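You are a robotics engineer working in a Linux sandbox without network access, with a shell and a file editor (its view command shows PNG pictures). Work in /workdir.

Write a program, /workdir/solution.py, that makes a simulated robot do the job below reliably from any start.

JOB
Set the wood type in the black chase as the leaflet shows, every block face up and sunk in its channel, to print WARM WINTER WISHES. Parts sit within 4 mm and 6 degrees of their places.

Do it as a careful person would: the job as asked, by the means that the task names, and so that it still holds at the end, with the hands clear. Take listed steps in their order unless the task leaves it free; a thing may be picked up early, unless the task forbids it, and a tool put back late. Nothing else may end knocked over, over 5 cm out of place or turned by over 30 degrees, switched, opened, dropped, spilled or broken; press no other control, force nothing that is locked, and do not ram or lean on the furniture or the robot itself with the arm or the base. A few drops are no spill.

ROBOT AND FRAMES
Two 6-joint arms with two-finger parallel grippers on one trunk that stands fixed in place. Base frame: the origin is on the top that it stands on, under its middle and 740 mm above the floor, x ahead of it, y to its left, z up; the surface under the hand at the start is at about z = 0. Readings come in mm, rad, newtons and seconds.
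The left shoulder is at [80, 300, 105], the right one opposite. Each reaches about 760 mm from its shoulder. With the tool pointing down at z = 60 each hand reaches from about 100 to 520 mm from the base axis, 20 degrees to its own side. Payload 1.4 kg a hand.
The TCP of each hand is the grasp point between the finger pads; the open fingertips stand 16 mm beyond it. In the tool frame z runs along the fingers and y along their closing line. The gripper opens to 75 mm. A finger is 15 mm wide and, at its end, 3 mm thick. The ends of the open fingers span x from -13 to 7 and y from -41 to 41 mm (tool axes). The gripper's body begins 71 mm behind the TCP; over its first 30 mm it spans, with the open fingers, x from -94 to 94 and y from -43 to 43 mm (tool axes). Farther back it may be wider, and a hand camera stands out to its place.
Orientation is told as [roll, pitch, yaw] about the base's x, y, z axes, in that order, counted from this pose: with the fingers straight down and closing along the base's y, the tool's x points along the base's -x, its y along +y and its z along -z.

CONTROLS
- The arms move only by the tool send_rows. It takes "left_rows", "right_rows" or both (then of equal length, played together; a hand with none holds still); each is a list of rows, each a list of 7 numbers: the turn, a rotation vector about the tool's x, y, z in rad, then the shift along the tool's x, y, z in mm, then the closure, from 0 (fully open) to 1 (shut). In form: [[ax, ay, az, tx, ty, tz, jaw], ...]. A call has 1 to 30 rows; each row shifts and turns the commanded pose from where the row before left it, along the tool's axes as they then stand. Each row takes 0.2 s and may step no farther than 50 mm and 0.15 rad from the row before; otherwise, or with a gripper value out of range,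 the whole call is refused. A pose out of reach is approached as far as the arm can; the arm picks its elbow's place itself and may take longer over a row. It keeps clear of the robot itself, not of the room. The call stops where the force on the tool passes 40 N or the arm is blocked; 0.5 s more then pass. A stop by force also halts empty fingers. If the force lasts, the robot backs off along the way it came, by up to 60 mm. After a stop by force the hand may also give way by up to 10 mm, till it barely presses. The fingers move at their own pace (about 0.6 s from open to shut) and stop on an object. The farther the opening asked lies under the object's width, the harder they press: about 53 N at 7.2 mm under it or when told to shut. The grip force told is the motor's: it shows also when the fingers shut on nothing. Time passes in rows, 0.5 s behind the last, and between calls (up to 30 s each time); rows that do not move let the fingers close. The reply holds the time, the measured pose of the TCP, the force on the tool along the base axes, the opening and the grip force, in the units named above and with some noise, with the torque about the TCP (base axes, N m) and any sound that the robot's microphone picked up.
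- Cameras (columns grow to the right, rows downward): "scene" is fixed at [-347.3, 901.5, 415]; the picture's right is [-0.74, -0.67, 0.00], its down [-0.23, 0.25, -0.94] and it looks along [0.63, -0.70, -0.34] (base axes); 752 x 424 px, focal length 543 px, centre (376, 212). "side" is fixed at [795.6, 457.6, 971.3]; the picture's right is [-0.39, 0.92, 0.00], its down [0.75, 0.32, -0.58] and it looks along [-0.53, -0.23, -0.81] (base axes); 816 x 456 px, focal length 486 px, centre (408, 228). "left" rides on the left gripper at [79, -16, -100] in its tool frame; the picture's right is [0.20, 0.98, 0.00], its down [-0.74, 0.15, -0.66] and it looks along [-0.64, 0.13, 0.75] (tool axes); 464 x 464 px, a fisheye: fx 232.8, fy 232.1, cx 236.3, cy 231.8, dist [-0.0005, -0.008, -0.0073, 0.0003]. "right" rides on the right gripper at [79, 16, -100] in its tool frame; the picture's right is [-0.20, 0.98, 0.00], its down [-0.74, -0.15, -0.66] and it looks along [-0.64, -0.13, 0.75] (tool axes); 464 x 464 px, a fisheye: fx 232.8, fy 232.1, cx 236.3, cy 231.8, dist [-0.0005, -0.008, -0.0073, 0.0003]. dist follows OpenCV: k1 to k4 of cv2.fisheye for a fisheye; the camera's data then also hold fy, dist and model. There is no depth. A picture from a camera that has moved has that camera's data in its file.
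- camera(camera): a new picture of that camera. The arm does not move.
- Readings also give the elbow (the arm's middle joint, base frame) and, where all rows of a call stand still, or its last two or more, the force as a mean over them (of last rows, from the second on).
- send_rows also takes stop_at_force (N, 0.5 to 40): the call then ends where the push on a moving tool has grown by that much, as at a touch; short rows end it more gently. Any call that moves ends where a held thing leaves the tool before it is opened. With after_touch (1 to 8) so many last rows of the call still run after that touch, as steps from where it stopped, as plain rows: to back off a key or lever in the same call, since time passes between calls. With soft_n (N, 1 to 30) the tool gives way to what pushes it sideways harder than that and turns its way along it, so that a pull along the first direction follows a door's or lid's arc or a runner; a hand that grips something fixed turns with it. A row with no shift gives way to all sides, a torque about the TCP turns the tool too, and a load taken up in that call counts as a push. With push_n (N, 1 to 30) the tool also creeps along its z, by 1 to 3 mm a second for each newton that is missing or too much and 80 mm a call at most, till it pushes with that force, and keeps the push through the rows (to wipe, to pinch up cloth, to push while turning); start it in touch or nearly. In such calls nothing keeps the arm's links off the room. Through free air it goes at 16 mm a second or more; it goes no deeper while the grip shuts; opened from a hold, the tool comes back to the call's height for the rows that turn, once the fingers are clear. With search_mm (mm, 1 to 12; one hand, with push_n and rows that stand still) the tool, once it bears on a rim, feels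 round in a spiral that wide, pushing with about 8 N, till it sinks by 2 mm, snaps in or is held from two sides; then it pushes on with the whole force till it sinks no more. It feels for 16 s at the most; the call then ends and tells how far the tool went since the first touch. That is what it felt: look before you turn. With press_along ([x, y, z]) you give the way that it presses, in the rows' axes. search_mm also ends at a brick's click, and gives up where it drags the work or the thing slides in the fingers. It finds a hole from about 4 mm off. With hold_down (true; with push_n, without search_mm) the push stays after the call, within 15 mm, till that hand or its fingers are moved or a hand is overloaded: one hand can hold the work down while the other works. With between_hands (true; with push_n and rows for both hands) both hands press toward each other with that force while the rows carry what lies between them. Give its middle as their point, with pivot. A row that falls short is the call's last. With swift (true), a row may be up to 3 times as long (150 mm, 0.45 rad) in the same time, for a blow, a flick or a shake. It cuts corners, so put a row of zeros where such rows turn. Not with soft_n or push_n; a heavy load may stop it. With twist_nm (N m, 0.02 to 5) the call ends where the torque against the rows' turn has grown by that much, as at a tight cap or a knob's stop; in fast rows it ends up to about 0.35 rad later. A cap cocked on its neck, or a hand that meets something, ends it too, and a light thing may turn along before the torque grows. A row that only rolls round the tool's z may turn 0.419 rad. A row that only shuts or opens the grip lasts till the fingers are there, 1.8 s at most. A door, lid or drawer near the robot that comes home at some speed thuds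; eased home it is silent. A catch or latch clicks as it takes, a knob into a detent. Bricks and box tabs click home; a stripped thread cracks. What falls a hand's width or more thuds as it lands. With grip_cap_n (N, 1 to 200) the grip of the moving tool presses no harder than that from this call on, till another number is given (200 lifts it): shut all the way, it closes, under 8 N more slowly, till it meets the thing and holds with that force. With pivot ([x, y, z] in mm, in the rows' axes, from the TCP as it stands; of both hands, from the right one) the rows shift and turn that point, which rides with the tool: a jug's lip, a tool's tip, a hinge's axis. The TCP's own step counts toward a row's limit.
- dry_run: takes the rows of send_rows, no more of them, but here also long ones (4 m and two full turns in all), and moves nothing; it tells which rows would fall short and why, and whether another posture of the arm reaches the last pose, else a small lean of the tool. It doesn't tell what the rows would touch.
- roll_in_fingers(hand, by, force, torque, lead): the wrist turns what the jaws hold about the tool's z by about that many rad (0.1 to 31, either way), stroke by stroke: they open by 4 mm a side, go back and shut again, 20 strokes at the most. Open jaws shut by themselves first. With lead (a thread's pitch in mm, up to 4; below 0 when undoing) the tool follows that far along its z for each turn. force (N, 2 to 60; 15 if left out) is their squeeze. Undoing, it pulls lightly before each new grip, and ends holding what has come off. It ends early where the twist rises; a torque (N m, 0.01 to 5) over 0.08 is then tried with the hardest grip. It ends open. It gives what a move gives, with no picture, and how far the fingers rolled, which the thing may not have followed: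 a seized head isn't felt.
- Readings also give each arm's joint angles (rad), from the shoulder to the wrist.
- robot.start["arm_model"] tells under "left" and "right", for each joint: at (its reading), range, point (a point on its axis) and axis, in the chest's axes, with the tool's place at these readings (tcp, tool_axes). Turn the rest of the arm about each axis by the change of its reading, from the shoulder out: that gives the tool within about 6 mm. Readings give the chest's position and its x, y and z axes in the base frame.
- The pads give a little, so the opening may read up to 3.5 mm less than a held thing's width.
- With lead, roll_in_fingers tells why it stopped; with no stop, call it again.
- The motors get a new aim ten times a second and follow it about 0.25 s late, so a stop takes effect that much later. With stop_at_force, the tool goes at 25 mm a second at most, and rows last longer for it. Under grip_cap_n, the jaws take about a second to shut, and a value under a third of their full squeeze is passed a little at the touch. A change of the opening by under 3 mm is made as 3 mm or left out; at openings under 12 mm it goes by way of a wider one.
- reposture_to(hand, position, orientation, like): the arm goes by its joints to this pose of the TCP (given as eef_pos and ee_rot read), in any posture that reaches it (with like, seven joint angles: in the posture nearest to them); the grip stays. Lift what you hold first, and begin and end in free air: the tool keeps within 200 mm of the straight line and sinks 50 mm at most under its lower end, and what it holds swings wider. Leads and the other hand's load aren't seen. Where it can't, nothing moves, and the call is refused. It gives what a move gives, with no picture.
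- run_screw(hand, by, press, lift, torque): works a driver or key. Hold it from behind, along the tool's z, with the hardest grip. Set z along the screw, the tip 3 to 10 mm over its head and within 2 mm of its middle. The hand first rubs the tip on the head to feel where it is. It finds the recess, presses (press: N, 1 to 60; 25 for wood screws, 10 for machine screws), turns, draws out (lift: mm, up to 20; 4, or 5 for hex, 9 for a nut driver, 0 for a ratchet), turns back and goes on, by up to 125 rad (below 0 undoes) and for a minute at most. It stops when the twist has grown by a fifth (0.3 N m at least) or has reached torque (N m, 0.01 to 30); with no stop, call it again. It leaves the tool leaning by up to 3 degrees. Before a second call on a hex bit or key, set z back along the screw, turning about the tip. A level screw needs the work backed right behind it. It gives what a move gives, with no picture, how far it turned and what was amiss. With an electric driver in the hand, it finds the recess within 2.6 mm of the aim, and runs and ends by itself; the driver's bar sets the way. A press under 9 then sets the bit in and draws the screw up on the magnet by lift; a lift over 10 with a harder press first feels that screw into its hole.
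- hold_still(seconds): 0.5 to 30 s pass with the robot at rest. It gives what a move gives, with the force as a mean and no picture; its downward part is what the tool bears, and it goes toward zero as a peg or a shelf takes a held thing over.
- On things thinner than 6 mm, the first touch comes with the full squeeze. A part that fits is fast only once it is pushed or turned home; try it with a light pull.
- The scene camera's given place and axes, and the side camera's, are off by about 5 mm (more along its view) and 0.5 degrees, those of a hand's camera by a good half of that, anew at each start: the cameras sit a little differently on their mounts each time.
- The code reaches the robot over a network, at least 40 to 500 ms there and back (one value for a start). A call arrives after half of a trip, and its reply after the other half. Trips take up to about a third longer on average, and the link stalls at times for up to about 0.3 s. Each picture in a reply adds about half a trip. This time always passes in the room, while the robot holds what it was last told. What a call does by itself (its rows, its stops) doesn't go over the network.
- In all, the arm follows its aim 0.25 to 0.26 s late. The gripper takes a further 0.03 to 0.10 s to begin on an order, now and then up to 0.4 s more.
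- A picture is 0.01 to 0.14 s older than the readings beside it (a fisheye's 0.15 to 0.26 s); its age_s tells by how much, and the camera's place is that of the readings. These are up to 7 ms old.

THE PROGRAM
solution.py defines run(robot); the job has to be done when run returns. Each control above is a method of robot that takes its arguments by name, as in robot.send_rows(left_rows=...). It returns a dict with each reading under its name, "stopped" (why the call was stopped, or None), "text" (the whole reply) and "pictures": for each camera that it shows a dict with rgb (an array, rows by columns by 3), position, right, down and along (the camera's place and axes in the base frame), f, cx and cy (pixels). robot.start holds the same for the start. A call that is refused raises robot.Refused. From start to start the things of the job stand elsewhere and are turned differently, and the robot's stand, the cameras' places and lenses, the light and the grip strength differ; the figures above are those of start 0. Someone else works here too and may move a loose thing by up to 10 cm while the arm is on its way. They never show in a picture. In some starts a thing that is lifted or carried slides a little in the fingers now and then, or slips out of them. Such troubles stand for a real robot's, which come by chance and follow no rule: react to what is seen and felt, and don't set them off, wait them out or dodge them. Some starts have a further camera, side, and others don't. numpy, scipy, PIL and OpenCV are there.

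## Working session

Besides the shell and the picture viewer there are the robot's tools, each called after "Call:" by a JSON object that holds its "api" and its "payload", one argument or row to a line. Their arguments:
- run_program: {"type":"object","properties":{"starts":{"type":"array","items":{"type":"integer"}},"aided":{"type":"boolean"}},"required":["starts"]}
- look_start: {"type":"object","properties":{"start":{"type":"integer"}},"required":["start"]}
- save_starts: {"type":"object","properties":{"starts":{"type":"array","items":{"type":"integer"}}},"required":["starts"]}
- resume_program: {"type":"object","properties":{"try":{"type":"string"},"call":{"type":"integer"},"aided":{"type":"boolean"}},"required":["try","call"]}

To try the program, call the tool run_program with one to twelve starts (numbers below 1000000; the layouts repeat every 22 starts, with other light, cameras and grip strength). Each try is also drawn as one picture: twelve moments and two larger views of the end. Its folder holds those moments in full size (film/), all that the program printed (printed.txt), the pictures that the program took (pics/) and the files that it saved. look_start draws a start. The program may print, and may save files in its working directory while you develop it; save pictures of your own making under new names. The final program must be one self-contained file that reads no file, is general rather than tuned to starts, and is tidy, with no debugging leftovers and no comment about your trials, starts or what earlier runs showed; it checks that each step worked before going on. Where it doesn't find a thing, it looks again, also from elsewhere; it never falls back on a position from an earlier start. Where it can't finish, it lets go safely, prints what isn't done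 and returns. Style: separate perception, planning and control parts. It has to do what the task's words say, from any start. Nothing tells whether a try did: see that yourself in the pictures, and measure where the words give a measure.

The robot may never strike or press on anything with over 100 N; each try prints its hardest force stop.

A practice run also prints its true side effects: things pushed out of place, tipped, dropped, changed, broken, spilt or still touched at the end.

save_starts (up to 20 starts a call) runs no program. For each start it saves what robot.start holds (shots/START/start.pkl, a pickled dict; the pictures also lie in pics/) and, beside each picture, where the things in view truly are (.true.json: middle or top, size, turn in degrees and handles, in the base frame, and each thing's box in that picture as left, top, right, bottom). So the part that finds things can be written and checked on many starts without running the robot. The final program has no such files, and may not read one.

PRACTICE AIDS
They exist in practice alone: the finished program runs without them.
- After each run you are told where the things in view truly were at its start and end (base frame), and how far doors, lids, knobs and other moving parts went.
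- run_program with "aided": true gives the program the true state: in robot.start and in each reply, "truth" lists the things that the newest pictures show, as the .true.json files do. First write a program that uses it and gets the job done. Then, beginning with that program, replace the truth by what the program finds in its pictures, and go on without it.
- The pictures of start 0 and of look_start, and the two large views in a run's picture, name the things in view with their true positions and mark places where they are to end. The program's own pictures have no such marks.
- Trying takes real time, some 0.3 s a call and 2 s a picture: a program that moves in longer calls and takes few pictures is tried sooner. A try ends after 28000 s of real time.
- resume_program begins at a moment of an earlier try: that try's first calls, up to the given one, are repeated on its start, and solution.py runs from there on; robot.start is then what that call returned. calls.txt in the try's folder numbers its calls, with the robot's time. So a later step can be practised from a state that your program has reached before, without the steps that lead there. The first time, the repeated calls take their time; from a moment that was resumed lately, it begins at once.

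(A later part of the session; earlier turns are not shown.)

```bash
cd /workdir; sed -n 78,130p src/i_plan.py; cat src/j_control.py
```

```text
    def __init__(self, model):
        self.model = model
        self.hand = np.array(HAND_BALLS, float) * (1, model.chain.side, 1, 1)
        self.links = {joint: np.array(balls, float) for joint, balls in LINK_BALLS.items()}
        self.foot = np.array([(*model.chain.root[:2], z, 48) for z in (20, 60, 105)])

    def end_balls(self, load=None):
        """The hand's balls with the fingers' and those of a load, which is a sort and its pose in the tool's frame."""
        fingers = [np.insert(points, 3, (5, 10, 16, 16), 1) for points in
                   finger_points([(3, 0, 11), (-3, 0, -6), (-10, 4, -36), (-36, 0, -44)], FULL_OPENING * 0.85)]
        if load:
            sort, pose = load
            points = carry(pose, spaced(np.outer((-1, 1), (max(sort.half[X] - 10, 1), 0, 0)), 20))
            fingers.append(np.insert(points, 3, sort.half[Y] + 4, 1))
        return np.vstack([self.hand] + fingers)

    def balls(self, joints, load=None):
        """Centres and radii; those of the upper arm come first, those of the hand last."""
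        frames = self.model.chain.frames(joints + self.model.offsets)
        parts = [(frames[joint], balls) for joint, balls in self.links.items()] + [(frames[-1], self.end_balls(load))]
        return (np.concatenate([carry(self.model.base @ frame, balls[:, :3]) for frame, balls in parts], -2),
                np.concatenate([balls[:, 3] for _, balls in parts]))

    def clearance(self, joints, boxes, others, load=None):
        """Least distance from the boxes, from other balls, from the table, and of the hand from its own arm."""
        centres, radii = self.balls(joints, load)
        upper, hand = len(self.links[1]), sum(map(len, self.links.values()))
        gaps = [(box_distance(centres[..., 2:, :], *box) - radii[2:]).min(-1) for box in boxes]
        gaps.append((centres[..., hand:hand + len(self.hand), Z] - self.hand[:, 3]).min(-1) - TYPE_HEIGHT)
        gaps.append(ball_gap(centres, radii, others[:, :3], others[:, 3]))
        gaps.append(ball_gap(centres[..., hand:, :], radii[hand:], self.foot[:, :3], self.foot[:, 3]))
        gaps.append(ball_gap(centres[..., hand:, :], radii[hand:], centres[..., :upper, :], radii[:upper]))
        return np.min(gaps, 0)


def ball_gap(centres, radii, other_centres, other_radii):
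    distances = norm(centres[..., None, :] - other_centres[..., None, :, :], axis=-1)
    return (distances - radii[:, None] - other_radii).min((-1, -2))


def strain(joints):
    """Cost of postures: it grows toward the joints' limits and the stretched elbow, and is infinite beyond."""
    low = np.where(np.arange(6) == 2, Chain.BEND + 0.17, Chain.LOW)
    slack = np.nan_to_num(np.minimum(joints - low, Chain.HIGH - joints), nan=-1)
    return np.where(slack.min(-1) > 0.045, (np.clip(1 - slack / 0.35, 0, 1) ** 2).sum(-1), np.inf)


def lowest(tools, load=None):
    """Height of the lowest point of the fingers and the load."""
    points = np.vstack(finger_points([(7.5, 0, 16), (-1, 0, 16)], 50))
    if load:
        points = np.vstack([points, carry(load[1], load[0].corners)])
    return carry(tools, points)[..., Z].min(-1)


# ======================================================================================
# Control
# ======================================================================================

class Setback(Exception):
    """Something did not go as planned; another try may do it."""


FINGERS_DOWN = np.diag([-1.0, 1.0, -1.0])  # the tool's axes when its orientation reads zero


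def read_pose(reply, side):
    pose = shift(*reply[f"{side}_eef_pos"])
    pose[:3, :3] = Rotation.from_euler("xyz", reply[f"{side}_ee_rot"]).as_matrix() @ FINGERS_DOWN
    return pose


class Lead:
    """How far each joint's command has to lie ahead of its reading, for sag and friction; learnt from the moves."""

    FRICTION = np.array([3.5, 13, 8, 9, 8, 7]) * 1e-3
    SCATTER = 0.003

    def __init__(self, chain):
        self.chain = chain
        self.information = np.tile(np.diag(1 / np.square([0.006, 0.01, 0.003, 0.002])), (6, 1, 1))
        self.evidence = self.information[:, 2] * self.FRICTION[:, None]

    def terms(self, joints, pulling):
        twists = self.chain.twists(joints)
        lever = (twists[:3].T + np.cross(twists[3:].T, self.chain.tool(joints)[:3, 3]))[:, Z] / 300
        return np.stack([np.ones(6), lever, pulling, pulling * lever], 1)

    def needed(self, joints, pulling):
        weights = np.linalg.solve(self.information, self.evidence[..., None])[..., 0]
        return (weights * self.terms(joints, pulling)).sum(1)

    def learn(self, command, joints, pulling, moved):
        terms = self.terms(joints, pulling) * moved[:, None] / self.SCATTER
        self.information += terms[:, :, None] * terms[:, None]
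        self.evidence += terms * (command - joints)[:, None] / self.SCATTER


class Arm:
    """One arm with its gripper and camera. Joint angles are those that the arm reads, poses are true ones."""

    ROW_SHIFT, ROW_TURN, ROWS_A_CALL = 48.0, 0.145, 30
    LEAST_MOVE = 0.0015  # of a joint

    def __init__(self, robot, side):
        self.robot, self.side = robot, side
        self.model = ArmModel(side, robot.start["pictures"][side], read_pose(robot.start, side))
        self.chain = self.model.chain
        self.lead = Lead(self.chain)
        self.closure = 0.0
        self.read(robot.start)
        self.command, self.pulling = self.joints.copy(), np.zeros(6)

    def read(self, reply):
        self.joints = self.chain.joints(read_pose(reply, self.side))
        self.opening = reply[f"{self.side}_gripper_width"]

    @property
    def tool(self):
        return self.model.tool(self.joints)

    def look(self):
        return self.model.view(self.robot.camera(camera=self.side)["pictures"][self.side], self.opening)

    def anchor(self):
        """Rows are steps from the pose last commanded: make sure which that is. Only in free air."""
        pose = self.chain.tool(self.command)
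        angles = Rotation.from_matrix(pose[:3, :3] @ FINGERS_DOWN).as_euler("xyz")
        try:
            self.read(self.robot.reposture_to(hand=self.side, position=pose[:3, 3].tolist(), orientation=angles.tolist()))
        except self.robot.Refused as refusal:
            raise Setback(f"the {self.side} arm cannot go there") from refusal

    def rows_to(self, command):
        first, last = self.chain.tool(self.command), self.chain.tool(command)
        step = to_step(inv(first) @ last)
        count = int(max(norm(step[:3]) / self.ROW_SHIFT, norm(step[3:]) / self.ROW_TURN)) + 1
        poses = [blend(first, last, part) for part in np.linspace(0, 1, count + 1)]
        self.command = command
        return [[*np.roll(to_step(inv(a) @ b), 3).tolist(), self.closure] for a, b in zip(poses, poses[1:])]

    def still(self, count):
        return [[0.0] * 6 + [self.closure]] * count

    def send(self, rows):
        for first in range(0, len(rows), self.ROWS_A_CALL):
            reply = self.robot.send_rows(**{f"{self.side}_rows": rows[first:first + self.ROWS_A_CALL]})
            self.read(reply)
            if reply["stopped"] or "out of reach" in reply["text"]:
                self.command, self.pulling = self.joints + self.lead.needed(self.joints, np.zeros(6)), np.zeros(6)
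                raise Setback(f"the {self.side} arm stopped short: {reply['stopped'] or 'out of reach'}")

    def follow(self, path, rest=1, touches=False):
        """Lead the joints through these angles, a row or more for each, and rest for some rows."""
        if not np.isfinite(path).all():
            raise Setback(f"the {self.side} arm is too short for that")
        rows, reached, travelled = [], self.joints.copy(), np.zeros(6)
        for joints in path:
            moves = np.abs(joints - reached) > self.LEAST_MOVE
            pulling = np.where(moves, np.sign(joints - reached), self.pulling)
            travelled = travelled * (pulling == self.pulling) + moves * np.abs(joints - reached)
            self.pulling, reached = pulling, np.where(moves, joints, reached)
            command = np.clip(joints + self.lead.needed(joints, pulling), Chain.LOW + 0.003, Chain.HIGH - 0.003)
            rows += self.rows_to(np.where(moves, command, self.command))
        self.send(rows + self.still(rest))
        if not touches:
            self.lead.learn(self.command, self.joints, self.pulling, travelled > 0.015)

    def travel(self, path, rest=2):
        """Go along a finely spaced way at a brisk pace, easing in and out."""
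        tools = self.chain.tool(path)
        turns = Rotation.from_matrix(tools[:, :3, :3])
        effort = np.maximum(norm(np.diff(tools[:, :3, 3], axis=0), axis=1) / 40, (turns[:-1].inv() * turns[1:]).magnitude() / 0.125)
        effort = np.r_[0, np.cumsum(effort + 1e-9)]
        count = int(effort[-1]) + 1
        marks = np.unique(np.r_[0.35, np.arange(1, count + 1), count - 0.45, count - 0.12]) * effort[-1] / count
        self.follow(np.stack([np.interp(marks, effort, angles) for angles in path.T], 1), rest)

    def move(self, tools, **how):
        self.follow(self.model.joints(np.array(tools)), **how)

    def glide(self, tool, step=9.0, **how):
        """Go straight to a pose."""
        start = self.tool
        count = int(norm((tool - start)[:3, 3]) / step) + 1
        self.move([blend(start, tool, part) for part in np.r_[np.arange(1, count), count - 0.3, count] / count], **how)

    def settle(self, tool, tolerance, tries=2):
        """Correct what is left of a move; gives the distance that remains, as a vector."""
        goal = aim = self.model.joints(tool)
        for _ in range(tries):
            if norm((self.tool - tool)[:3, 3]) < tolerance:
                break
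            aim = aim + 0.4 * (goal - self.joints)
            self.follow([aim], touches=True)
        return (self.tool - tool)[:3, 3]

    def set_opening(self, opening):
        closure = float(np.clip(1 - opening / FULL_OPENING, 0, 1))
        if closure != self.closure:
            self.closure = closure
            self.send(self.still(2))
```

```bash
cd /workdir; cat src/k_job.py
```

```text
# ======================================================================================
# The job
# ======================================================================================

IN_HAND = (5, 0.8, 4, 0.02, 0.15, 0.02)  # leeway for a held block
SLIPS_IN_HAND = ([(along, 0, 0, 0, 0, 0) for along in (4, -4, 8, -8)] + [(0, 0, down, 0, 0, 0) for down in (-4, -8)]
                 + [(0, 0, -2, 0, angle, 0) for angle in (0.1, -0.1, 0.25, -0.25, 0.5, -0.5)])
EMPTY = 9.0  # fingers that shut farther hold nothing
CROSSWISE = [1, 0, 2, 4, 3, 5]  # reorders these for a block that is held by its ends


class Survey:
    """Moves one arm at a time about the bench, and finds what lies on it."""

    def __init__(self, robot):
        self.arms = {side: Arm(robot, side) for side in OTHER}
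        self.models = {side: arm.model for side, arm in self.arms.items()}
        self.views = [arm.model.view(robot.start["pictures"][side], arm.opening) for side, arm in self.arms.items()]
        self.bench = self.planner = self.active = None

    def begin(self):
        first = self.find_chase()
        self.active = OTHER[first]
        for side in (first, OTHER[first]):
            self.get_to_know(self.call_on(side))
            self.search_with(side, 60)
        self.search()
        self.calibrate()

    def find_chase(self):
        """Swing a hand toward the middle, away from what stands at the sides, and turn it till the chase shows."""
        for arm in self.arms.values():
            arm.anchor()
        for arm in sorted(self.arms.values(), key=lambda arm: abs(arm.joints[0])):
            start = arm.joints
            for swing, roll in ((0.45, 0), (0.8, 0), (0.7, 0.7), (0.6, -0.7), (0.1, 0)):
                goal = np.r_[-swing * arm.chain.side, start[1:5], roll * arm.chain.side]
                arm.travel(np.linspace(arm.joints, goal, 20))
                found = search_chase(self.keep(arm.look()))
                if found:
                    self.bench = Bench(found)
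                    self.calibrate()
                    self.planner = Planner(self.arms, self.bench)
                    return arm.side
        raise Setback("the chase cannot be found")

    def calibrate(self):
        bench = self.bench
        calibrate(self.models, [bench.chase] + [block for block in bench.blocks if block.sure and block.sightings])
        for view in self.views:
            view.pose = self.models[view.side].camera(view.joints)
        bench.furnish()

    def get_to_know(self, arm):
        """Measure an arm's errors on the chase and on its own fingers, and the leaflet's place."""
        bench, first = self.bench, len(self.views)
        marks = carry(bench.chase.pose, np.stack(np.meshgrid(*[np.linspace(-100, 100, 7)] * 2, 0), -1).reshape(-1, 3))
        lookouts, seen = self.planner.prospects(arm.side, marks, 1.6)
        promise = seen.mean(1) / norm(arm.model.camera(lookouts)[:, :3, 3] - bench.chase.pose[:3, 3], axis=1) ** 0.5
        count = 0
        for _ in range(9):
            lookout = lookouts[(promise / (8 + norm(lookouts - arm.joints, axis=1))).argmax()]
            promise *= np.minimum(norm(lookouts - lookout, axis=1) / 1.6, 1)
            found = self.go_to(arm, lookout) and search_chase(self.keep(arm.look()))
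            if found:
                bench.chase.sightings.append(found)
                self.calibrate()
                count += 1
            own = [view for view in self.views if view.side == arm.side]
            arm.model.fingers = sight_fingers(own, arm.model.told_mount) if count >= 4 else None
            if arm.model.fingers:
                break
        self.calibrate()
        if bench.leaflet is None:
            bench.leaflet = search_leaflet(self.views, bench.chase.pose)
            bench.furnish()
        for view in self.views[first:]:
            bench.study(view)

    def keep(self, view):
        self.views.append(view)
        return view

    def search_with(self, side, least_gain, slant=STEEP):
        """Look with one arm where most is left to be seen, while that is worth it and blocks are missing."""
        lookouts, seen = self.planner.prospects(side, self.bench.cells, slant)
        while self.bench.missing():
            gain = seen @ self.bench.doubt
            if gain.max(initial=0) < least_gain:
                return
            arm = self.call_on(side)
            best = (gain / (3 + norm(lookouts - arm.joints, axis=1))).argmax()
            seen[norm(lookouts - lookouts[best], axis=1) < 0.3] = False
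            if self.go_to(arm, lookouts[best]):
                self.bench.study(self.keep(arm.look()))

    def search(self):
        for least_gain, slant in ((10, STEEP), (3, STEEP), (2, 1.15)):
            for side in (self.active, OTHER[self.active]):
                self.search_with(side, least_gain, slant)

    def search_again(self):
        """Look for what has gone missing: where it may have got to, on the chase, and at last everywhere."""
        bench = self.bench
        self.search()
        for x, y in product((55, -55), (45, -45)):
            if bench.missing():
                for view in self.views_of(carry(bench.chase.pose, [(x + s, y + t, 15) for s in (-60, 60) for t in (-55, 55)]), 1):
                    bench.study_chase(view)
        if bench.missing():
            bench.suspect(bench.chase.pose[:3, 3], np.inf)
            self.search()

    def views_of(self, points, count, sides=None, from_here=False):
        """Pictures of these points, one after another, each from a new place."""
        if from_here:
            yield self.arms[self.active].look()
        for side in sides or (self.active, OTHER[self.active]):
            lookouts, seen = self.planner.prospects(side, points, 1.15)
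            rays = self.models[side].camera(lookouts)[:, :3, 3] - points.mean(0)
            costs = norm(rays, axis=1) + norm(rays[:, :2], axis=1) / 2 - 500 * seen.mean(1)
            costs[seen.mean(1) < 0.5] = np.inf
            for _ in range(count + 4):
                if count == 0 or not np.isfinite(costs).any():
                    break
                arm = self.call_on(side)
                best = (costs + 30 * norm(lookouts - arm.joints, axis=1)).argmin()
                costs[norm(lookouts - lookouts[best], axis=1) < 0.7] = np.inf
                if self.go_to(arm, lookouts[best]):
                    count -= 1
                    yield arm.look()

    def call_on(self, side):
        """Put the other arm to rest, and give this one."""
        if self.active != side:
            self.rest(self.arms[self.active])
            self.active = side
        return self.arms[side]

    def rest(self, arm):
        rests = self.planner.rests(arm.side)
        while len(rests) and not self.go_to(arm, rests[0]):
            rests = rests[norm(rests[:, :3] - rests[0, :3], axis=1) > 0.3]
        self.planner.resting[arm.side] = arm.joints

    def go_to(self, arm, joints, load=None):
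        """Travel to a posture; False if there is no free way."""
        path = self.planner.route(arm.side, arm.joints, joints, load)
        if path is not None:
            arm.travel(path)
        return path is not None


class Compositor(Survey):
    """Sets the form, block by block, and checks each."""

    TRIES = 12  # transfers for one slot

    def set_form(self):
        for _ in range(3):
            for step in self.bench.steps:
                open_slots = [slot for slot in step if slot.block is None]
                for slot in open_slots:
                    self.fill(slot)
                if open_slots and not step[0].sort.is_border:
                    self.justify(step)
            if self.proof():
                return
        raise Setback("the form does not stay as it was set")

    def fill(self, slot):
        for _ in range(self.TRIES):
            transfer = self.planner.next_transfer(slot)
            try:
                if transfer:
                    self.carry_out(transfer)
                else:
                    self.search_again()
            except Setback as setback:
                print(f"{slot.name}: {setback}; trying again")
                self.recover(transfer)
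            if slot.block:
                return
        raise Setback(f"the {slot.name} could not be set")

    def carry_out(self, transfer):
        arm = self.call_on(transfer.side)
        if self.locate(arm, transfer.block, transfer.grip):
            self.pick_up(arm, transfer)
            if transfer.slot:
                self.insert(arm, transfer)
                self.inspect(transfer.slot, transfer.block)
            else:
                self.put_down(arm, transfer)

    def recover(self, transfer):
        """After a setback: get the hand clear and empty, with no block dropped."""
        arm = self.arms[self.active]
        if transfer:
            transfer.block.failures[transfer.side, transfer.grip] += 1
        for _ in range(4):
            try:
                load = transfer and transfer.load
                if not load and arm.closure == 1:
                    arm.set_opening(arm.opening + 12)
                arm.glide(raised(arm.tool, load), touches=True)
                arm.anchor()
                if load and arm.opening > EMPTY:
                    self.set_aside(arm, transfer)
                elif load:
                    transfer.block.pose, transfer.hold = arm.tool @ load[1], None
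                    self.bench.lose(transfer.block)
                return arm.set_opening(FULL_OPENING)
            except Setback as setback:
                print(f"While clearing the hand: {setback}")
        raise Setback("the hand cannot be cleared")

    def set_aside(self, arm, transfer):
        transfer.block.pose = arm.tool @ inv(transfer.hold)
        aside = self.planner.aside(transfer.block, [(0, arm.side, replace(transfer.grip, hold=transfer.hold))])
        if aside is None:
            raise Setback("there is no free spot for the block")
        transfer.goal = aside.goal
        self.put_down(arm, transfer)

    def hover(self, arm, tool, load=None):
        if not self.go_to(arm, arm.model.joints(raised(tool, load)), load):
            raise Setback("no free way leads there")

    # ---- Taking a block ----

    def locate(self, arm, block, grip):
        """Go over a block and measure it; False if it is not where it was."""
        bench, expected, model = self.bench, block.pose, arm.model
        camera = raised(expected @ grip.approach) @ model.mount
        top = carry(expected, [(0, 0, TYPE_HEIGHT / 2)])
        arm.set_opening(FULL_OPENING)
        view = None
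        if not well_seen(camera, model.lens, model.clear_of_hand(FULL_OPENING), top)[0]:
            view = next(self.views_of(top, 1, [arm.side]), None)
        if view is None:
            self.hover(arm, expected @ grip.approach)
            view = arm.look()
        if bench.over_chase(top[0], 8):
            found = sight_loosely(view, block.sort, expected, IN_CHASE, SLIPS_IN_CHASE)
            block.pose = found.pose if found else expected
        else:
            found = sight_block(view, block.sort, expected)
            block.pose = levelled(found.pose, found.pose[2, 3]) if found else expected
        if not found:
            bench.lose(block)
        bench.study(view, found and block)
        return found and norm(to_step(inv(expected) @ block.pose) / (8, 8, 8, 0.2, 0.2, 0.12)) < 1

    def take_hold(self, arm, block, grip):
        """Lower the fingers round a block and shut them; gives the tool's pose in the block's frame."""
        tool, opening = block.pose @ grip.approach, self.planner.opening_for(block, grip)
        if opening is None:
            raise Setback("there is no room for the fingers")
        if norm((arm.tool - raised(tool))[:3, 3]) > 6:
            self.hover(arm, tool)
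        arm.set_opening(opening)
        arm.glide(tool, touches=self.bench.over_chase(tool[:3, 3]))
        if norm(arm.settle(tool, 2)) > 4:
            raise Setback("the fingers did not get down beside the block")
        arm.set_opening(0)
        self.check_hold(arm, grip)
        return grip.hold @ shift(*(inv(tool) @ arm.tool)[:3, 3] * (1, 0, 1))

    def pick_up(self, arm, transfer):
        transfer.hold = self.take_hold(arm, transfer.block, transfer.grip)
        transfer.block.sightings = []
        arm.glide(raised(arm.tool, transfer.load), rest=0)
        self.check_hold(arm, transfer.grip)

    @staticmethod
    def check_hold(arm, grip):
        if not -4.5 < arm.opening - grip.width < 2:
            raise Setback("the block is not in the fingers")

    def bring(self, arm, transfer):
        """Carry the block over its goal and measure how it sits in the fingers; gives the picture, and whether it could."""
        block = transfer.block
        self.hover(arm, transfer.goal @ transfer.hold, transfer.load)
        self.check_hold(arm, transfer.grip)
        view = arm.look()
        tool, axes = arm.model.tool(view.joints), np.s_[:] if transfer.grip.width == block.sort.depth else CROSSWISE
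        found = sight_loosely(replace(view, clear=arm.model.clear_of_hand(arm.opening, True)), block.sort,
                              tool @ inv(transfer.hold), np.array(IN_HAND)[axes], np.array(SLIPS_IN_HAND)[:, axes])
        if found:
            transfer.hold = inv(found.pose) @ tool
        block.pose = tool @ inv(transfer.hold)
        return view, found is not None

    # ---- Putting it down ----

    def put_down(self, arm, transfer):
        block = transfer.block
        view, _ = self.bring(arm, transfer)
        self.bench.study(view, block)
        outline = carry(transfer.goal, spaced(block.sort.corners[:4], 8, closed=True)) + (0, 0, 5)
        if any(box_distance(outline, *other.box).min() < 8 for other in self.bench.blocks if other is not block):
            raise Setback("the spot for the block is taken")
        tool = transfer.goal @ transfer.hold
        arm.glide(shift(z=3) @ tool)
        arm.glide(shift(z=-0.5) @ tool, touches=True)
        block.pose, transfer.hold = levelled(arm.tool @ inv(transfer.hold), TYPE_HEIGHT / 2), None
        self.release(arm, transfer.grip)

    @staticmethod
    def release(arm, grip):
        arm.set_opening(grip.width + 12)
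        arm.glide(raised(arm.tool), rest=0, touches=True)
        arm.set_opening(FULL_OPENING)

    def insert(self, arm, transfer):
        bench, slot, block = self.bench, transfer.slot, transfer.block
        turned = (inv(bench.chase.pose) @ transfer.goal)[1, X] > 0
        for attempt in range(3):
            view, seen = self.bring(arm, transfer)
            if not seen:
                raise Setback("the block in the fingers cannot be made out")
            chase = bench.measure_chase(view, block)
            goal, transfer.goal = transfer.goal, bench.chase.pose @ slot.pose() @ turn(Z, np.pi * turned)
            costs = self.planner.entry_costs(arm.side, slot, turned, transfer.hold)
            if not np.isfinite(costs).any():
                raise Setback("the block cannot be set as it is held")
            if norm((goal - transfer.goal)[:3, 3]) > 10:
                continue
            wall = WALLS[costs.argmin() if attempt != 1 or np.isinf(costs).any() else 1 - costs.argmin()]
            beside = -slot.channel_end
            if slot.before:
                beside = (inv(bench.chase.pose) @ slot.before.block.pose)[1, 3] + slot.before.sort.half[X]
            down, enter, close_up = ([chase @ entry_pose(slot, turned, wall, *move) @ transfer.hold for move in moves]
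                                     for moves in entry_moves(slot, beside))
            arm.move(down, touches=slot.before is not None)
            arm.settle(down[-1], 1.6)
            arm.move(enter, touches=True)
            if (arm.tool - enter[-1])[2, 3] < 3:
                arm.move(close_up, touches=True)
                place = inv(chase) @ arm.tool @ inv(transfer.hold)
                block.pose = bench.chase.pose @ slot.pose(max(place[1, 3], slot.packed)) @ turn(Z, np.pi * turned)
                transfer.hold = None
                return self.release(arm, transfer.grip)
            arm.glide(raised(arm.tool, transfer.load), touches=True)
        raise Setback("the block does not go in")

    # ---- Checking and finishing ----

    def inspect(self, slot, block):
        """Look whether the block sits in its slot; if it does not seem to, look from elsewhere too."""
        bench, seen = self.bench, False
        for view in self.views_of(block.pose[None, :3, 3], 2, from_here=True):
            if bench.measure_in_chase(view, block, bench.measure_chase(view)):
                if slot.holds(inv(bench.chase.pose) @ block.pose):
                    slot.block = block
                    return
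                if seen:
                    break
                seen = True
        if not seen:
            bench.lose(block)
        raise Setback("the block does not sit in its place")

    def justify(self, line):
        """Share out a line's slack: slide its second half to the far end."""
        slot = line[len(line) // 2]
        slack = slot.channel_end - line[-1].packed - line[-1].sort.half[X]
        for _, side, grip in [option for option in self.planner.pick_options(slot.block) if option[2].sets][:3]:
            try:
                arm = self.call_on(side)
                self.hover(arm, slot.block.pose @ grip.approach)
                view = arm.look()
                self.bench.measure_in_chase(view, slot.block, self.bench.measure_chase(view))
                self.take_hold(arm, slot.block, grip)
                start, along = arm.tool, self.bench.chase.pose[:3, Y]
                pushes = (slack / 2, slack, slack + OVERREACH, slack + OVERREACH, slack + 1)
                arm.move([shift(*along * push) @ start for push in pushes], touches=True)
                self.release(arm, grip)
                for other in line[len(line) // 2:]:
                    place = inv(self.bench.chase.pose) @ other.block.pose
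                    other.block.pose = self.bench.chase.pose @ shift(y=other.packed + slack - place[1, 3]) @ place
                return
            except Setback as setback:
                print(f"Spacing the line: {setback}; trying again")
                self.recover(None)

    def proof(self):
        """Look over the whole form; a block that does not sit right is to be set anew, with the rest of its line."""
        bench, unproven = self.bench, list(self.bench.slots)
        for slot in bench.slots:
            if slot in unproven:
                line = [other.block.pose[:3, 3] for other in unproven if other.x == slot.x]
                for view in self.views_of(np.array(line[:3]), 3):
                    chase = bench.measure_chase(view)
                    for other in unproven[:]:
                        top = carry(other.block.pose, [(0, 0, TYPE_HEIGHT / 2)])
                        if (well_seen(view.pose, view.lens, view.clear, top, 1.15)[0]
                                and bench.measure_in_chase(view, other.block, chase)
                                and other.holds(inv(bench.chase.pose) @ other.block.pose)):
                            unproven.remove(other)
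                    if slot not in unproven:
                        break
        for slot in bench.slots:
            if slot in unproven or (slot.before and slot.before.block is None):
                slot.block = None
        return not unproven

    def stand_clear(self):
        arm = self.arms[self.active]
        if arm.opening > EMPTY and arm.closure == 1:
            return
        self.rest(arm)


def run(robot):
    compositor = Compositor(robot)
    try:
        compositor.begin()
        compositor.set_form()
        print("The form is set.")
    except Setback as setback:
        slots = compositor.bench.slots if compositor.bench else []
        print(f"Not done: {setback}. Still open: {', '.join(slot.name for slot in slots if not slot.block) or 'all'}.")
    if compositor.planner:
        compositor.stand_clear()
```

```bash
cd /workdir; cat src/f_calib.py src/g_search.py
```

```text
# ---- What the readings mean: each arm's errors, found from the things that its camera sees ----

class ArmModel:
    """Where a hand and its camera truly are for given joint readings."""

    BASE, OFFSETS, MOUNT = slice(0, 6), slice(6, 12), slice(12, 18)
    LEEWAY = np.r_[(6.0,) * 3, (0.015,) * 3, (0.015,) * 3, (0.04,) * 3, (2.0, 2.0, 4.0), (0.005,) * 3]

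    def __init__(self, side, picture, tool):
        self.side = side
        self.chain = Chain(1 if side == "left" else -1)
        self.lens = Lens(picture)
        self.told_mount = inv(tool) @ told_pose(picture)
        self.fingers = None  # their sighting
        self.set_errors(np.zeros(len(self.LEEWAY)))

    def set_errors(self, errors):
        self.errors = errors
        self.base = shift(*self.chain.root) @ to_pose(errors[self.BASE]) @ shift(*-self.chain.root)
        self.offsets = errors[self.OFFSETS]
        self.mount = self.told_mount @ to_pose(errors[self.MOUNT])

    def tool(self, joints):
        return self.base @ self.chain.tool(joints + self.offsets)

    def camera(self, joints):
        return self.tool(joints) @ self.mount

    def joints(self, tool):
        return self.chain.joints(inv(self.base) @ tool) - self.offsets

    def twists(self, joints):
        return adjoint(self.base) @ self.chain.twists(joints + self.offsets)

    def error_twists(self, joints):
        """Per error (columns), the step of the base frame that it gives the camera."""
        return np.hstack([adjoint(self.base @ shift(*self.chain.root)), self.twists(joints),
                          adjoint(self.camera(joints))])

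    def view(self, picture, opening):
        joints = self.chain.joints(told_pose(picture) @ inv(self.told_mount))
        return View(self.side, self.lens, np.float32(picture["rgb"]) / 255, self.clear_of_hand(opening), joints,
                    self.camera(joints))

    def clear_of_hand(self, opening, for_held=False):
        """1 for the pixels in which neither the hand nor the lens's rim hides the room, or a thing between the fingers."""
        rays = self.lens.rays @ self.mount[:3, :3].T
        hidden = np.uint8((self.lens.rays[..., Z] < 0.495) | (-rays[..., X] > 1.55 * rays[..., Z]))
        for finger in finger_points(FINGER_BACK + FINGER_HEEL + FINGER_REST, opening):
            if not for_held or self.mount[1, 3] * np.sign(finger[:, Y].mean()) > opening / 2 + 2:
                outline = self.lens.project(carry(inv(self.mount), finger))
                cv2.fillConvexPoly(hidden, cv2.convexHull(np.int32(outline.round())), 1)
        rim = 5 if self.fingers else 15
        return np.float32(1 - cv2.dilate(hidden, cv2.getStructuringElement(cv2.MORPH_ELLIPSE, (rim, rim))))


def told_pose(picture):
    pose = shift(*picture["position"])
    pose[:3, :3] = Rotation.from_matrix(np.transpose([picture[axis] for axis in ("right", "down", "along")])).as_matrix()
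    return pose


def calibrate(models, landmarks):
    """Adjust the arms' errors and the places of things that lie flat till they agree with all sightings."""
    count = len(ArmModel.LEEWAY)
    span = {side: slice(i * count, (i + 1) * count) for i, side in enumerate(models)}
    first = count * len(models)
    prior = np.r_[np.tile(ArmModel.LEEWAY, len(models)), np.tile((1e3, 1e3, 10), len(landmarks))] ** -2.0
    for tolerance in (1e4, 300, 30, 15, 15):
        errors = np.concatenate([model.errors for model in models.values()] + [np.zeros(3 * len(landmarks))])
        information, pull = np.diag(prior), prior * errors
        equations = []
        for side, model in models.items():
            if model.fingers:
                jacobian = np.zeros((6, len(prior)))
                jacobian[:, span[side]][:, model.MOUNT] = -adjoint(model.mount)
                equations.append((jacobian, to_step(inv(model.mount @ model.fingers.relative)), model.fingers.covariance))
        for i, landmark in enumerate(landmarks):
            inward = adjoint(inv(landmark.pose))
            for sighting in landmark.sightings:
                model, joints = models[sighting.view.side], sighting.view.joints
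                twists = inward @ model.error_twists(joints)
                jacobian = np.zeros((6, len(prior)))
                jacobian[:, span[model.side]] = -twists
                jacobian[:, first + 3 * i:first + 3 * i + 3] = np.eye(6)[:, [0, 1, 5]]
                play = twists[:, model.OFFSETS] * 0.002
                noise = 5 * sighting.covariance + play @ play.T + np.diag([0.05] * 3 + [0] * 3)
                equations.append((jacobian, to_step(inv(model.camera(joints) @ sighting.relative) @ landmark.pose), noise))
        for jacobian, error, noise in equations:
            weight = inv(noise)
            weight /= 1 + error @ weight @ error / tolerance
            information += jacobian.T @ weight @ jacobian
            pull += jacobian.T @ weight @ error
        step = -np.linalg.solve(information, pull)
        for side, model in models.items():
            model.set_errors(model.errors + step[span[side]])
        for landmark, (x, y, angle) in zip(landmarks, step[first:].reshape(-1, 3)):
            landmark.pose = landmark.pose @ shift(x, y) @ turn(Z, angle)


# ---- Searching a picture for the chase, the leaflet and blocks ----

def in_sight(view_pose, points, boxes):
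    """Whether no box stands between the camera and the points."""
    free = np.ones(points.shape[:-1], bool)
    for pose, half in boxes:
        local = (points - pose[:3, 3]) @ pose[:3, :3]
        enter, leave = box_crossing(local, (inv(pose) @ view_pose)[:3, 3] - local, -half, half)
        free &= (enter > leave) | (leave < 0) | (enter > 1)
    return free


class Overhead:
    """A picture as if taken from straight above a level plane; rows run along x, columns along y."""

    def __init__(self, view, height, pitch, radius, boxes=()):
        self.view, self.height, self.pitch = view, height, pitch
        steps = np.arange(-radius, radius, pitch)
        self.points = np.stack(np.broadcast_arrays(view.pose[0, 3] + steps[:, None], view.pose[1, 3] + steps, height), -1)
        pixels = view.pixels(self.points)
        self.known = (sample(view.clear, pixels) > 0.99) & (np.hypot(steps[:, None], steps) < radius)
        self.known[self.known] = in_sight(view.pose, self.points[self.known], boxes)
        self.image = sample(blur(view.image, 0.6), pixels) + 0.02
        self.grey = self.bare = self.woody = np.zeros_like(self.known)
        self.contrast = np.zeros_like(self.image)
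        grey = self.known & (norm(chroma(self.image) - chroma(np.array(TABLE_GREY)), axis=-1) < 0.06)
        if grey.sum() > 100:
            table = np.median(self.image[grey], axis=0)
            light = self.image.sum(-1) / table.sum()
            self.woody = self.known & (contrast_to(table * light[..., None], self.image)[..., 1] > 0.2) & (light > 0.3)
            self.grey = (self.known & (norm(chroma(self.image) - chroma(table), axis=-1) < 0.035) & (light > 0.5)
                         & (light < 1.45))
            self.bare = self.grey & (blur(np.float32(self.woody), 8 / pitch) < 0.02)
            weight = np.float32(self.bare)
            light = (blur(weight * light, 25 / pitch) + 0.02) / (blur(weight, 25 / pitch) + 0.02)
            self.contrast = contrast_to(table * light[..., None], self.image) * self.known[..., None]

    def on_table(self, pose, half):
        """Whether the table's grey lies round a box."""
        ring = carry(pose, spaced((half + 16) * [(1, 1, 0), (-1, 1, 0), (-1, -1, 0), (1, -1, 0)], 6, closed=True))
        grey, known = (sample(np.float32(mask), self.cells(ring)).sum() for mask in (self.grey, self.known))
        return grey > 0.55 * known

    def cells(self, points):
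        """Column and row of points of the plane."""
        return (points[..., :2] - self.points[0, 0, :2])[..., ::-1] / self.pitch

    def stencil(self, radius):
        """Offsets, in the plane, of the cells of a square template."""
        cells = int(radius / self.pitch)
        return np.stack(np.meshgrid(*[np.arange(-cells, cells + 1) * self.pitch] * 2, indexing="ij"), -1)


def contrast_to(ground, colours):
    """How much brighter, yellower and redder than the ground colours are."""
    return np.float32((np.divide(colours, ground) - 1) @ np.array([[0.33, 0, 1], [0.33, 1.5, -1], [0.33, -1.5, 0]]))


def search_chase(view):
    """The best sighting of the chase anywhere in a picture, or None."""
    plan = Overhead(view, CHASE_TOP, 3, 480)
    warm, red = np.clip(plan.contrast[..., 1] / 0.5, 0, 1), np.clip(plan.contrast[..., 2] / 0.4 - 1, 0, 1)
    warm = np.float32((warm - 0.3) * plan.known)
    guesses = []
    for angle in np.radians(np.arange(-24, 25, 3)):
        x, y = np.moveaxis(plan.stencil(160) @ turn(Z, angle)[:2, :2], -1, 0)
        inside = (np.abs(x) < CHASE_OUTSIDE[X]) & (np.abs(y) < CHASE_OUTSIDE[Y])
        rails = sum((np.abs(x) > low) & (np.abs(x) < high) for low, high in RAILS) * (np.abs(y) < CHASE_INSIDE[Y])
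        mark = (x > RED_MARK[0]) & (x < RED_MARK[1]) & (np.abs(y) < RED_MARK[2])
        score = (cv2.filter2D(warm, -1, np.float32(rails - 0.3 * inside), borderType=cv2.BORDER_CONSTANT)
                 + cv2.filter2D(red, -1, np.float32(3 * mark), borderType=cv2.BORDER_CONSTANT))
        guesses.append((score.max(), angle, plan.points.reshape(-1, 3)[score.argmax()]))
    _, angle, place = max(guesses, key=lambda guess: guess[0])
    spacing = RAILS[1][0] - RAILS[0][0]
    found = [sight_chase(view, shift(*place) @ turn(Z, angle) @ shift(k * spacing), reaches=(14, 12, 9, 6, 4, 3))
             for k in (-1, 0, 1)]
    return min((sighting for sighting in found if sighting and sighting.share > 0.4 and sighting.misfit < 0.15),
               key=lambda sighting: sighting.misfit, default=None)


def search_leaflet(views, chase):
    """The pose of the leaflet behind the chase, from the white margin at its foot and sides, or None."""
    sheet, rim = turn(Y, LEAFLET_LEAN), 4
    across, up = np.linspace(-0.95, 0.95, 24) * LEAFLET_HALF_WIDTH, np.linspace(6, 110, 12)
    inner = [carry(sheet, [(0, y, rim) for y in across] + [(0, s * (LEAFLET_HALF_WIDTH - rim), z) for s in (1, -1) for z in up])]
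    outer = [[(-rim, y, 0) for y in across], carry(sheet, [(0, s * (LEAFLET_HALF_WIDTH + rim), z) for s in (1, -1) for z in up])]
    points = np.vstack(inner + outer)
    whiteness = [np.float32(np.log(view.image.min(-1) + 0.02)) for view in views]
    best = np.array([CHASE_OUTSIDE[X] + 45, 0, 0])
    for reach in ((45, 80, 0.15), (8, 12, 0.03)):
        trials = best + np.stack(np.meshgrid(*[np.linspace(-r, r, 19) for r in reach]), -1).reshape(-1, 3)
        poses = levelled(chase, 0) @ shift(trials[:, 0], trials[:, 1]) @ turn(Z, trials[:, 2])
        placed = carry(poses, points).reshape(len(trials), 2, -1, 3)
        step, count = 0, 0
        for view, white in zip(views, whiteness):
            pixels = view.pixels(placed)
            seen = sample(view.clear, pixels).min(1) > 0.99
            step = step + seen * np.clip(-np.diff(sample(white, pixels), axis=1)[:, 0] / 0.3, -1, 1)
            count = count + seen
        score = (step / (count + 0.5)).mean(1)
        best = trials[score.argmax()]
    return poses[score.argmax()] if score.max() > 0.4 else None


class LetterStencils:
    """The letters and the star at all headings, as they stand out from the table in an Overhead, at several slants."""

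    PITCH, CELLS, REACH = 2.0, 17, 12  # a cell's size; in cells, half a stencil and how far round it is tried
    HEIGHT, EYE, SLANTS = TYPE_HEIGHT - 1, 200.0, np.array([0.1, 0.35, 0.6, 0.85, 1.1])

    def __init__(self):
        self.kinds = [(sort, angle) for sort in SORTS.values() if not sort.is_border for angle in
                      np.radians(np.arange(0, 180 if sort.name in EITHER_WAY_UP + NEARLY_EITHER_WAY_UP else 360, 12))]
        self.stencils = [np.array([self.draw(sort, angle, slant).ravel() for sort, angle in self.kinds])
                         for slant in self.SLANTS]

    def project(self, points):
        return points[..., 1::-1] * (self.EYE / self.PITCH) / -points[..., 2:]

    def draw(self, sort, angle, slant):
        pose = shift(slant * self.EYE, 0, TYPE_HEIGHT / 2 - self.HEIGHT - self.EYE) @ turn(Z, angle)
        corner = np.array([0, slant * (self.EYE - self.HEIGHT / 2) / self.PITCH]) - self.CELLS
        cover = blur(sort.draw(self, pose, corner, np.full(2, 2 * self.CELLS + 1)), 0.7)
        stencil = cover @ contrast_to(TABLE_GREY, sort.colours) * 0.8
        return stencil - stencil.mean((0, 1)) * (1, 0, 0)

    def guesses(self, plan, wanted):
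        """For each place that looks like a block, the likeliest poses of each sort."""
        wood, groups = blur(np.float32(plan.woody & wanted), 8 / plan.pitch), []
        while wood.max() > 0.06 and len(groups) < 30:
            place = plan.points.reshape(-1, 3)[wood.argmax()]
            group = self.guesses_at(plan, place)
            wood[norm(plan.points - place, axis=-1) < 20] = 0
            if group and all(norm((group[0][1] - other[0][1])[:2, 3]) > 15 for other in groups):
                wood[box_distance(plan.points, group[0][1], group[0][0].half) < 22] = 0
                groups.append(group)
        return groups

    def guesses_at(self, plan, place):
        ray = place - plan.view.pose[:3, 3]
        level = np.abs(self.SLANTS - np.hypot(*ray[:2]) / -ray[Z]).argmin()
        frame = shift(*place) @ turn(Z, np.arctan2(ray[Y], ray[X]))
        steps = np.arange(-self.CELLS - self.REACH, self.CELLS + self.REACH + 1) * self.PITCH
        points = carry(frame, np.stack(np.broadcast_arrays(steps[:, None], steps, 0), -1))
        patches = np.lib.stride_tricks.sliding_window_view(sample(plan.contrast, plan.cells(points)),
                                                           (2 * self.CELLS + 1,) * 2 + (3,))
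        stencils = np.float32(self.stencils[level])
        score = 2 * patches.reshape(-1, stencils.shape[1]) @ stencils.T - (stencils ** 2).sum(1)
        if score.max() < 2:
            return []
        middles = points[self.CELLS:-self.CELLS, self.CELLS:-self.CELLS].reshape(-1, 3)
        middles = middles + frame[:3, X] * self.SLANTS[level] * self.HEIGHT / 2 - (0, 0, self.HEIGHT - TYPE_HEIGHT / 2)
        score[norm(middles - middles[score.max(1).argmax()], axis=1) > 14] = -np.inf
        group = []
        for kind in np.argsort(-score.max(0)):
            sort, angle = self.kinds[kind]
            pose = shift(*middles[score[:, kind].argmax()]) @ turn(Z, heading(frame) + angle)
            tried = [other for other_sort, other in group if other_sort is sort]
            if len(tried) < 2 and all(pose[:3, X] @ other[:3, X] < 0.8 for other in tried):
                group.append((sort, pose))
        return group[:8]


STENCILS = LetterStencils()


def greenness(colours):
    """1 for the diamonds' green, 0 for wood, ink and table."""
    return np.clip((chroma(colours) @ (-1, 1, 0) - 0.04) / 0.05, 0, 1)


def border_guesses(plan, wanted):
    """For each row of green diamonds, the pose of a border."""
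    green = (greenness(plan.image) > 0.5) & wanted & plan.known & (blur(np.float32(plan.woody), 2) > 0.03)
    count, labels = cv2.connectedComponents(cv2.dilate(np.uint8(green), np.ones((6, 6))))
    groups = []
    for label in range(1, count):
        points = plan.points[(labels == label) & green][:, :2]
        if len(points) > 30:
            middle = points.mean(0)
            along = np.linalg.svd(points - middle, full_matrices=False)[2][0]
            phase = np.angle(np.exp(2j * np.pi * ((points - middle) @ along) / DIAMOND_PITCH).sum())
            pose = (shift(*middle + along * phase / (2 * np.pi) * DIAMOND_PITCH, TYPE_HEIGHT / 2)
                    @ turn(Z, np.arctan2(along[1], along[0])))
            groups.append([(SORTS["="], count_diamonds(plan.view, pose)[0])])
    return groups


def count_diamonds(view, pose):
    """A border's pose moved by whole diamonds to where its row ends, and whether an end shows."""
    places, shifts = np.arange(-12, 13), np.array(sorted(range(-6, 7), key=abs))
    points = carry(pose, [(place * DIAMOND_PITCH, 0, TYPE_HEIGHT / 2) for place in places])
    steep = (points - view.pose[:3, 3]) @ -pose[:3, Z] > 0.45 * norm(points - view.pose[:3, 3], axis=1)
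    present = (greenness(sample(blur(view.image, 1), view.pixels(points))) - 0.5) * view.shows(points) * steep
    score = np.where(np.abs(places - shifts[:, None]) <= 5, 1, -1) @ present - 0.03 * np.abs(shifts)
    return pose @ shift(shifts[score.argmax()] * DIAMOND_PITCH), np.diff(np.sort(score)[-2:])[0] > 0.6


GOOD_FIT, POOR_FIT = 0.15, 0.22
LYING = (5, 5, 4, 0.03, 0.03, 0.15)  # leeway for a block that lies flat


def identify(view, guesses, on_table=True):
    """The sighting that fits best of these sorts and poses, or None, and whether it leaves no doubt of the sort."""
    found = []
    for rounds, keep in (((2.0, 1.5, 1.0), 4), ((0.7, 0), 4)):
        found = [fit_block(view, sort, pose, LYING, on_table, rounds) for sort, pose in guesses]
        found = sorted((sighting for sighting in found if sighting), key=lambda sighting: sighting.misfit)[:keep]
        guesses = [(sighting.sort, sighting.pose) for sighting in found]
    if not found or found[0].misfit > 1.5 * POOR_FIT:
        return None, False
    best = sight_block(view, found[0].sort, found[0].pose, on_table)
    if best is None:
        return None, False
    rival = min((other.misfit for other in found if other.sort is not best.sort), default=1)
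    enough = count_diamonds(view, best.pose)[1] if best.sort.is_border else best.share > 0.7
    return best, best.misfit < GOOD_FIT and enough and rival > 1.25 * best.misfit


def sight_block(view, sort, guess, on_table=True, leeway=LYING):
    """Sighting of a block of this sort near a guessed pose, the right way up if that is a close call, or None."""
    found = fit_block(view, sort, guess, leeway, on_table)
    if found and sort.is_border:
        found = fit_block(view, sort, count_diamonds(view, found.pose)[0], leeway, on_table, (0.7, 0, 0))
    if found and on_table and sort.name in NEARLY_EITHER_WAY_UP:
        other = fit_block(view, sort, found.pose @ turn(Z, np.pi), leeway, on_table, (0.7, 0, 0))
        found = other if other and other.misfit < 0.97 * found.misfit else found
    return found if found and found.misfit < POOR_FIT and found.share > 0.3 else None


def sight_loosely(view, sort, guess, leeway, slips):
    """Sighting of a block off the table that is near a guessed pose, or has slipped from it by one of these steps."""
    found = sight_block(view, sort, guess, False, leeway)
    if found is None or found.misfit > GOOD_FIT:
        trials = [fit_block(view, sort, guess @ to_pose(np.array(slip, float)), leeway, False, CAREFUL[:6]) for slip in slips]
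        trials = sorted(filter(None, trials), key=lambda trial: trial.misfit)[:2]
        trials = [found] + [sight_block(view, sort, trial.pose, False, leeway) for trial in trials]
        found = min(filter(None, trials), key=lambda trial: trial.misfit, default=None)
    return found


def face_guesses(view, sort, height, wanted):
    """Level poses at which the face of a block of this sort may lie, at about this height; wanted tells where to look."""
    plan = Overhead(view, height, 1.5, 1.3 * (view.pose[2, 3] - height))
    face = np.zeros(np.int32(sort.half[1::-1] * 8), np.float32)
    cv2.fillPoly(face, [np.int32((outline + sort.half[:2]) * 4) for outline in sort.outlines], 1)
    face, light, known = blur(face, 4), np.log(plan.image[..., 0] + plan.image[..., 1]), np.float32(plan.known)
    best, angles = np.zeros(light.shape), np.zeros(light.shape)
    for angle in np.arange(0, np.pi * (1 if sort.name in EITHER_WAY_UP else 2), 3.5 / norm(sort.half[:2])):
        local = plan.stencil(norm(sort.half[:2])) @ turn(Z, angle)[:2, :2]
        inside = np.float32((np.abs(local) < sort.half[:2] - 0.7).all(-1))
        ink = sample(face, (local + sort.half[:2]) * 4)
        ink = (ink - np.average(ink, weights=inside)) * inside
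        count, total, squares, match = (cv2.filter2D(image * known, -1, kernel, borderType=cv2.BORDER_CONSTANT) for
                                        image, kernel in ((1, inside), (light, inside), (light ** 2, inside), (light, ink)))
        spread = np.maximum(squares - total ** 2 / np.maximum(count, 1), 0) + 0.01 * inside.sum()
        score = -match / np.sqrt(spread) / norm(ink) * (count > 0.9 * inside.sum())
        best, angles = np.maximum(best, score), np.where(score > best, angle, angles)
    best, guesses = best * wanted(plan.points), []
    while best.max() > 0.35 and len(guesses) < 5:
        place = plan.points.reshape(-1, 3)[best.argmax()]
        guesses.append(shift(*place) @ turn(Z, angles.flat[best.argmax()]) @ shift(z=-sort.half[Z]))
        best[norm(plan.points - place, axis=-1) < 8] = 0
    return guesses
```

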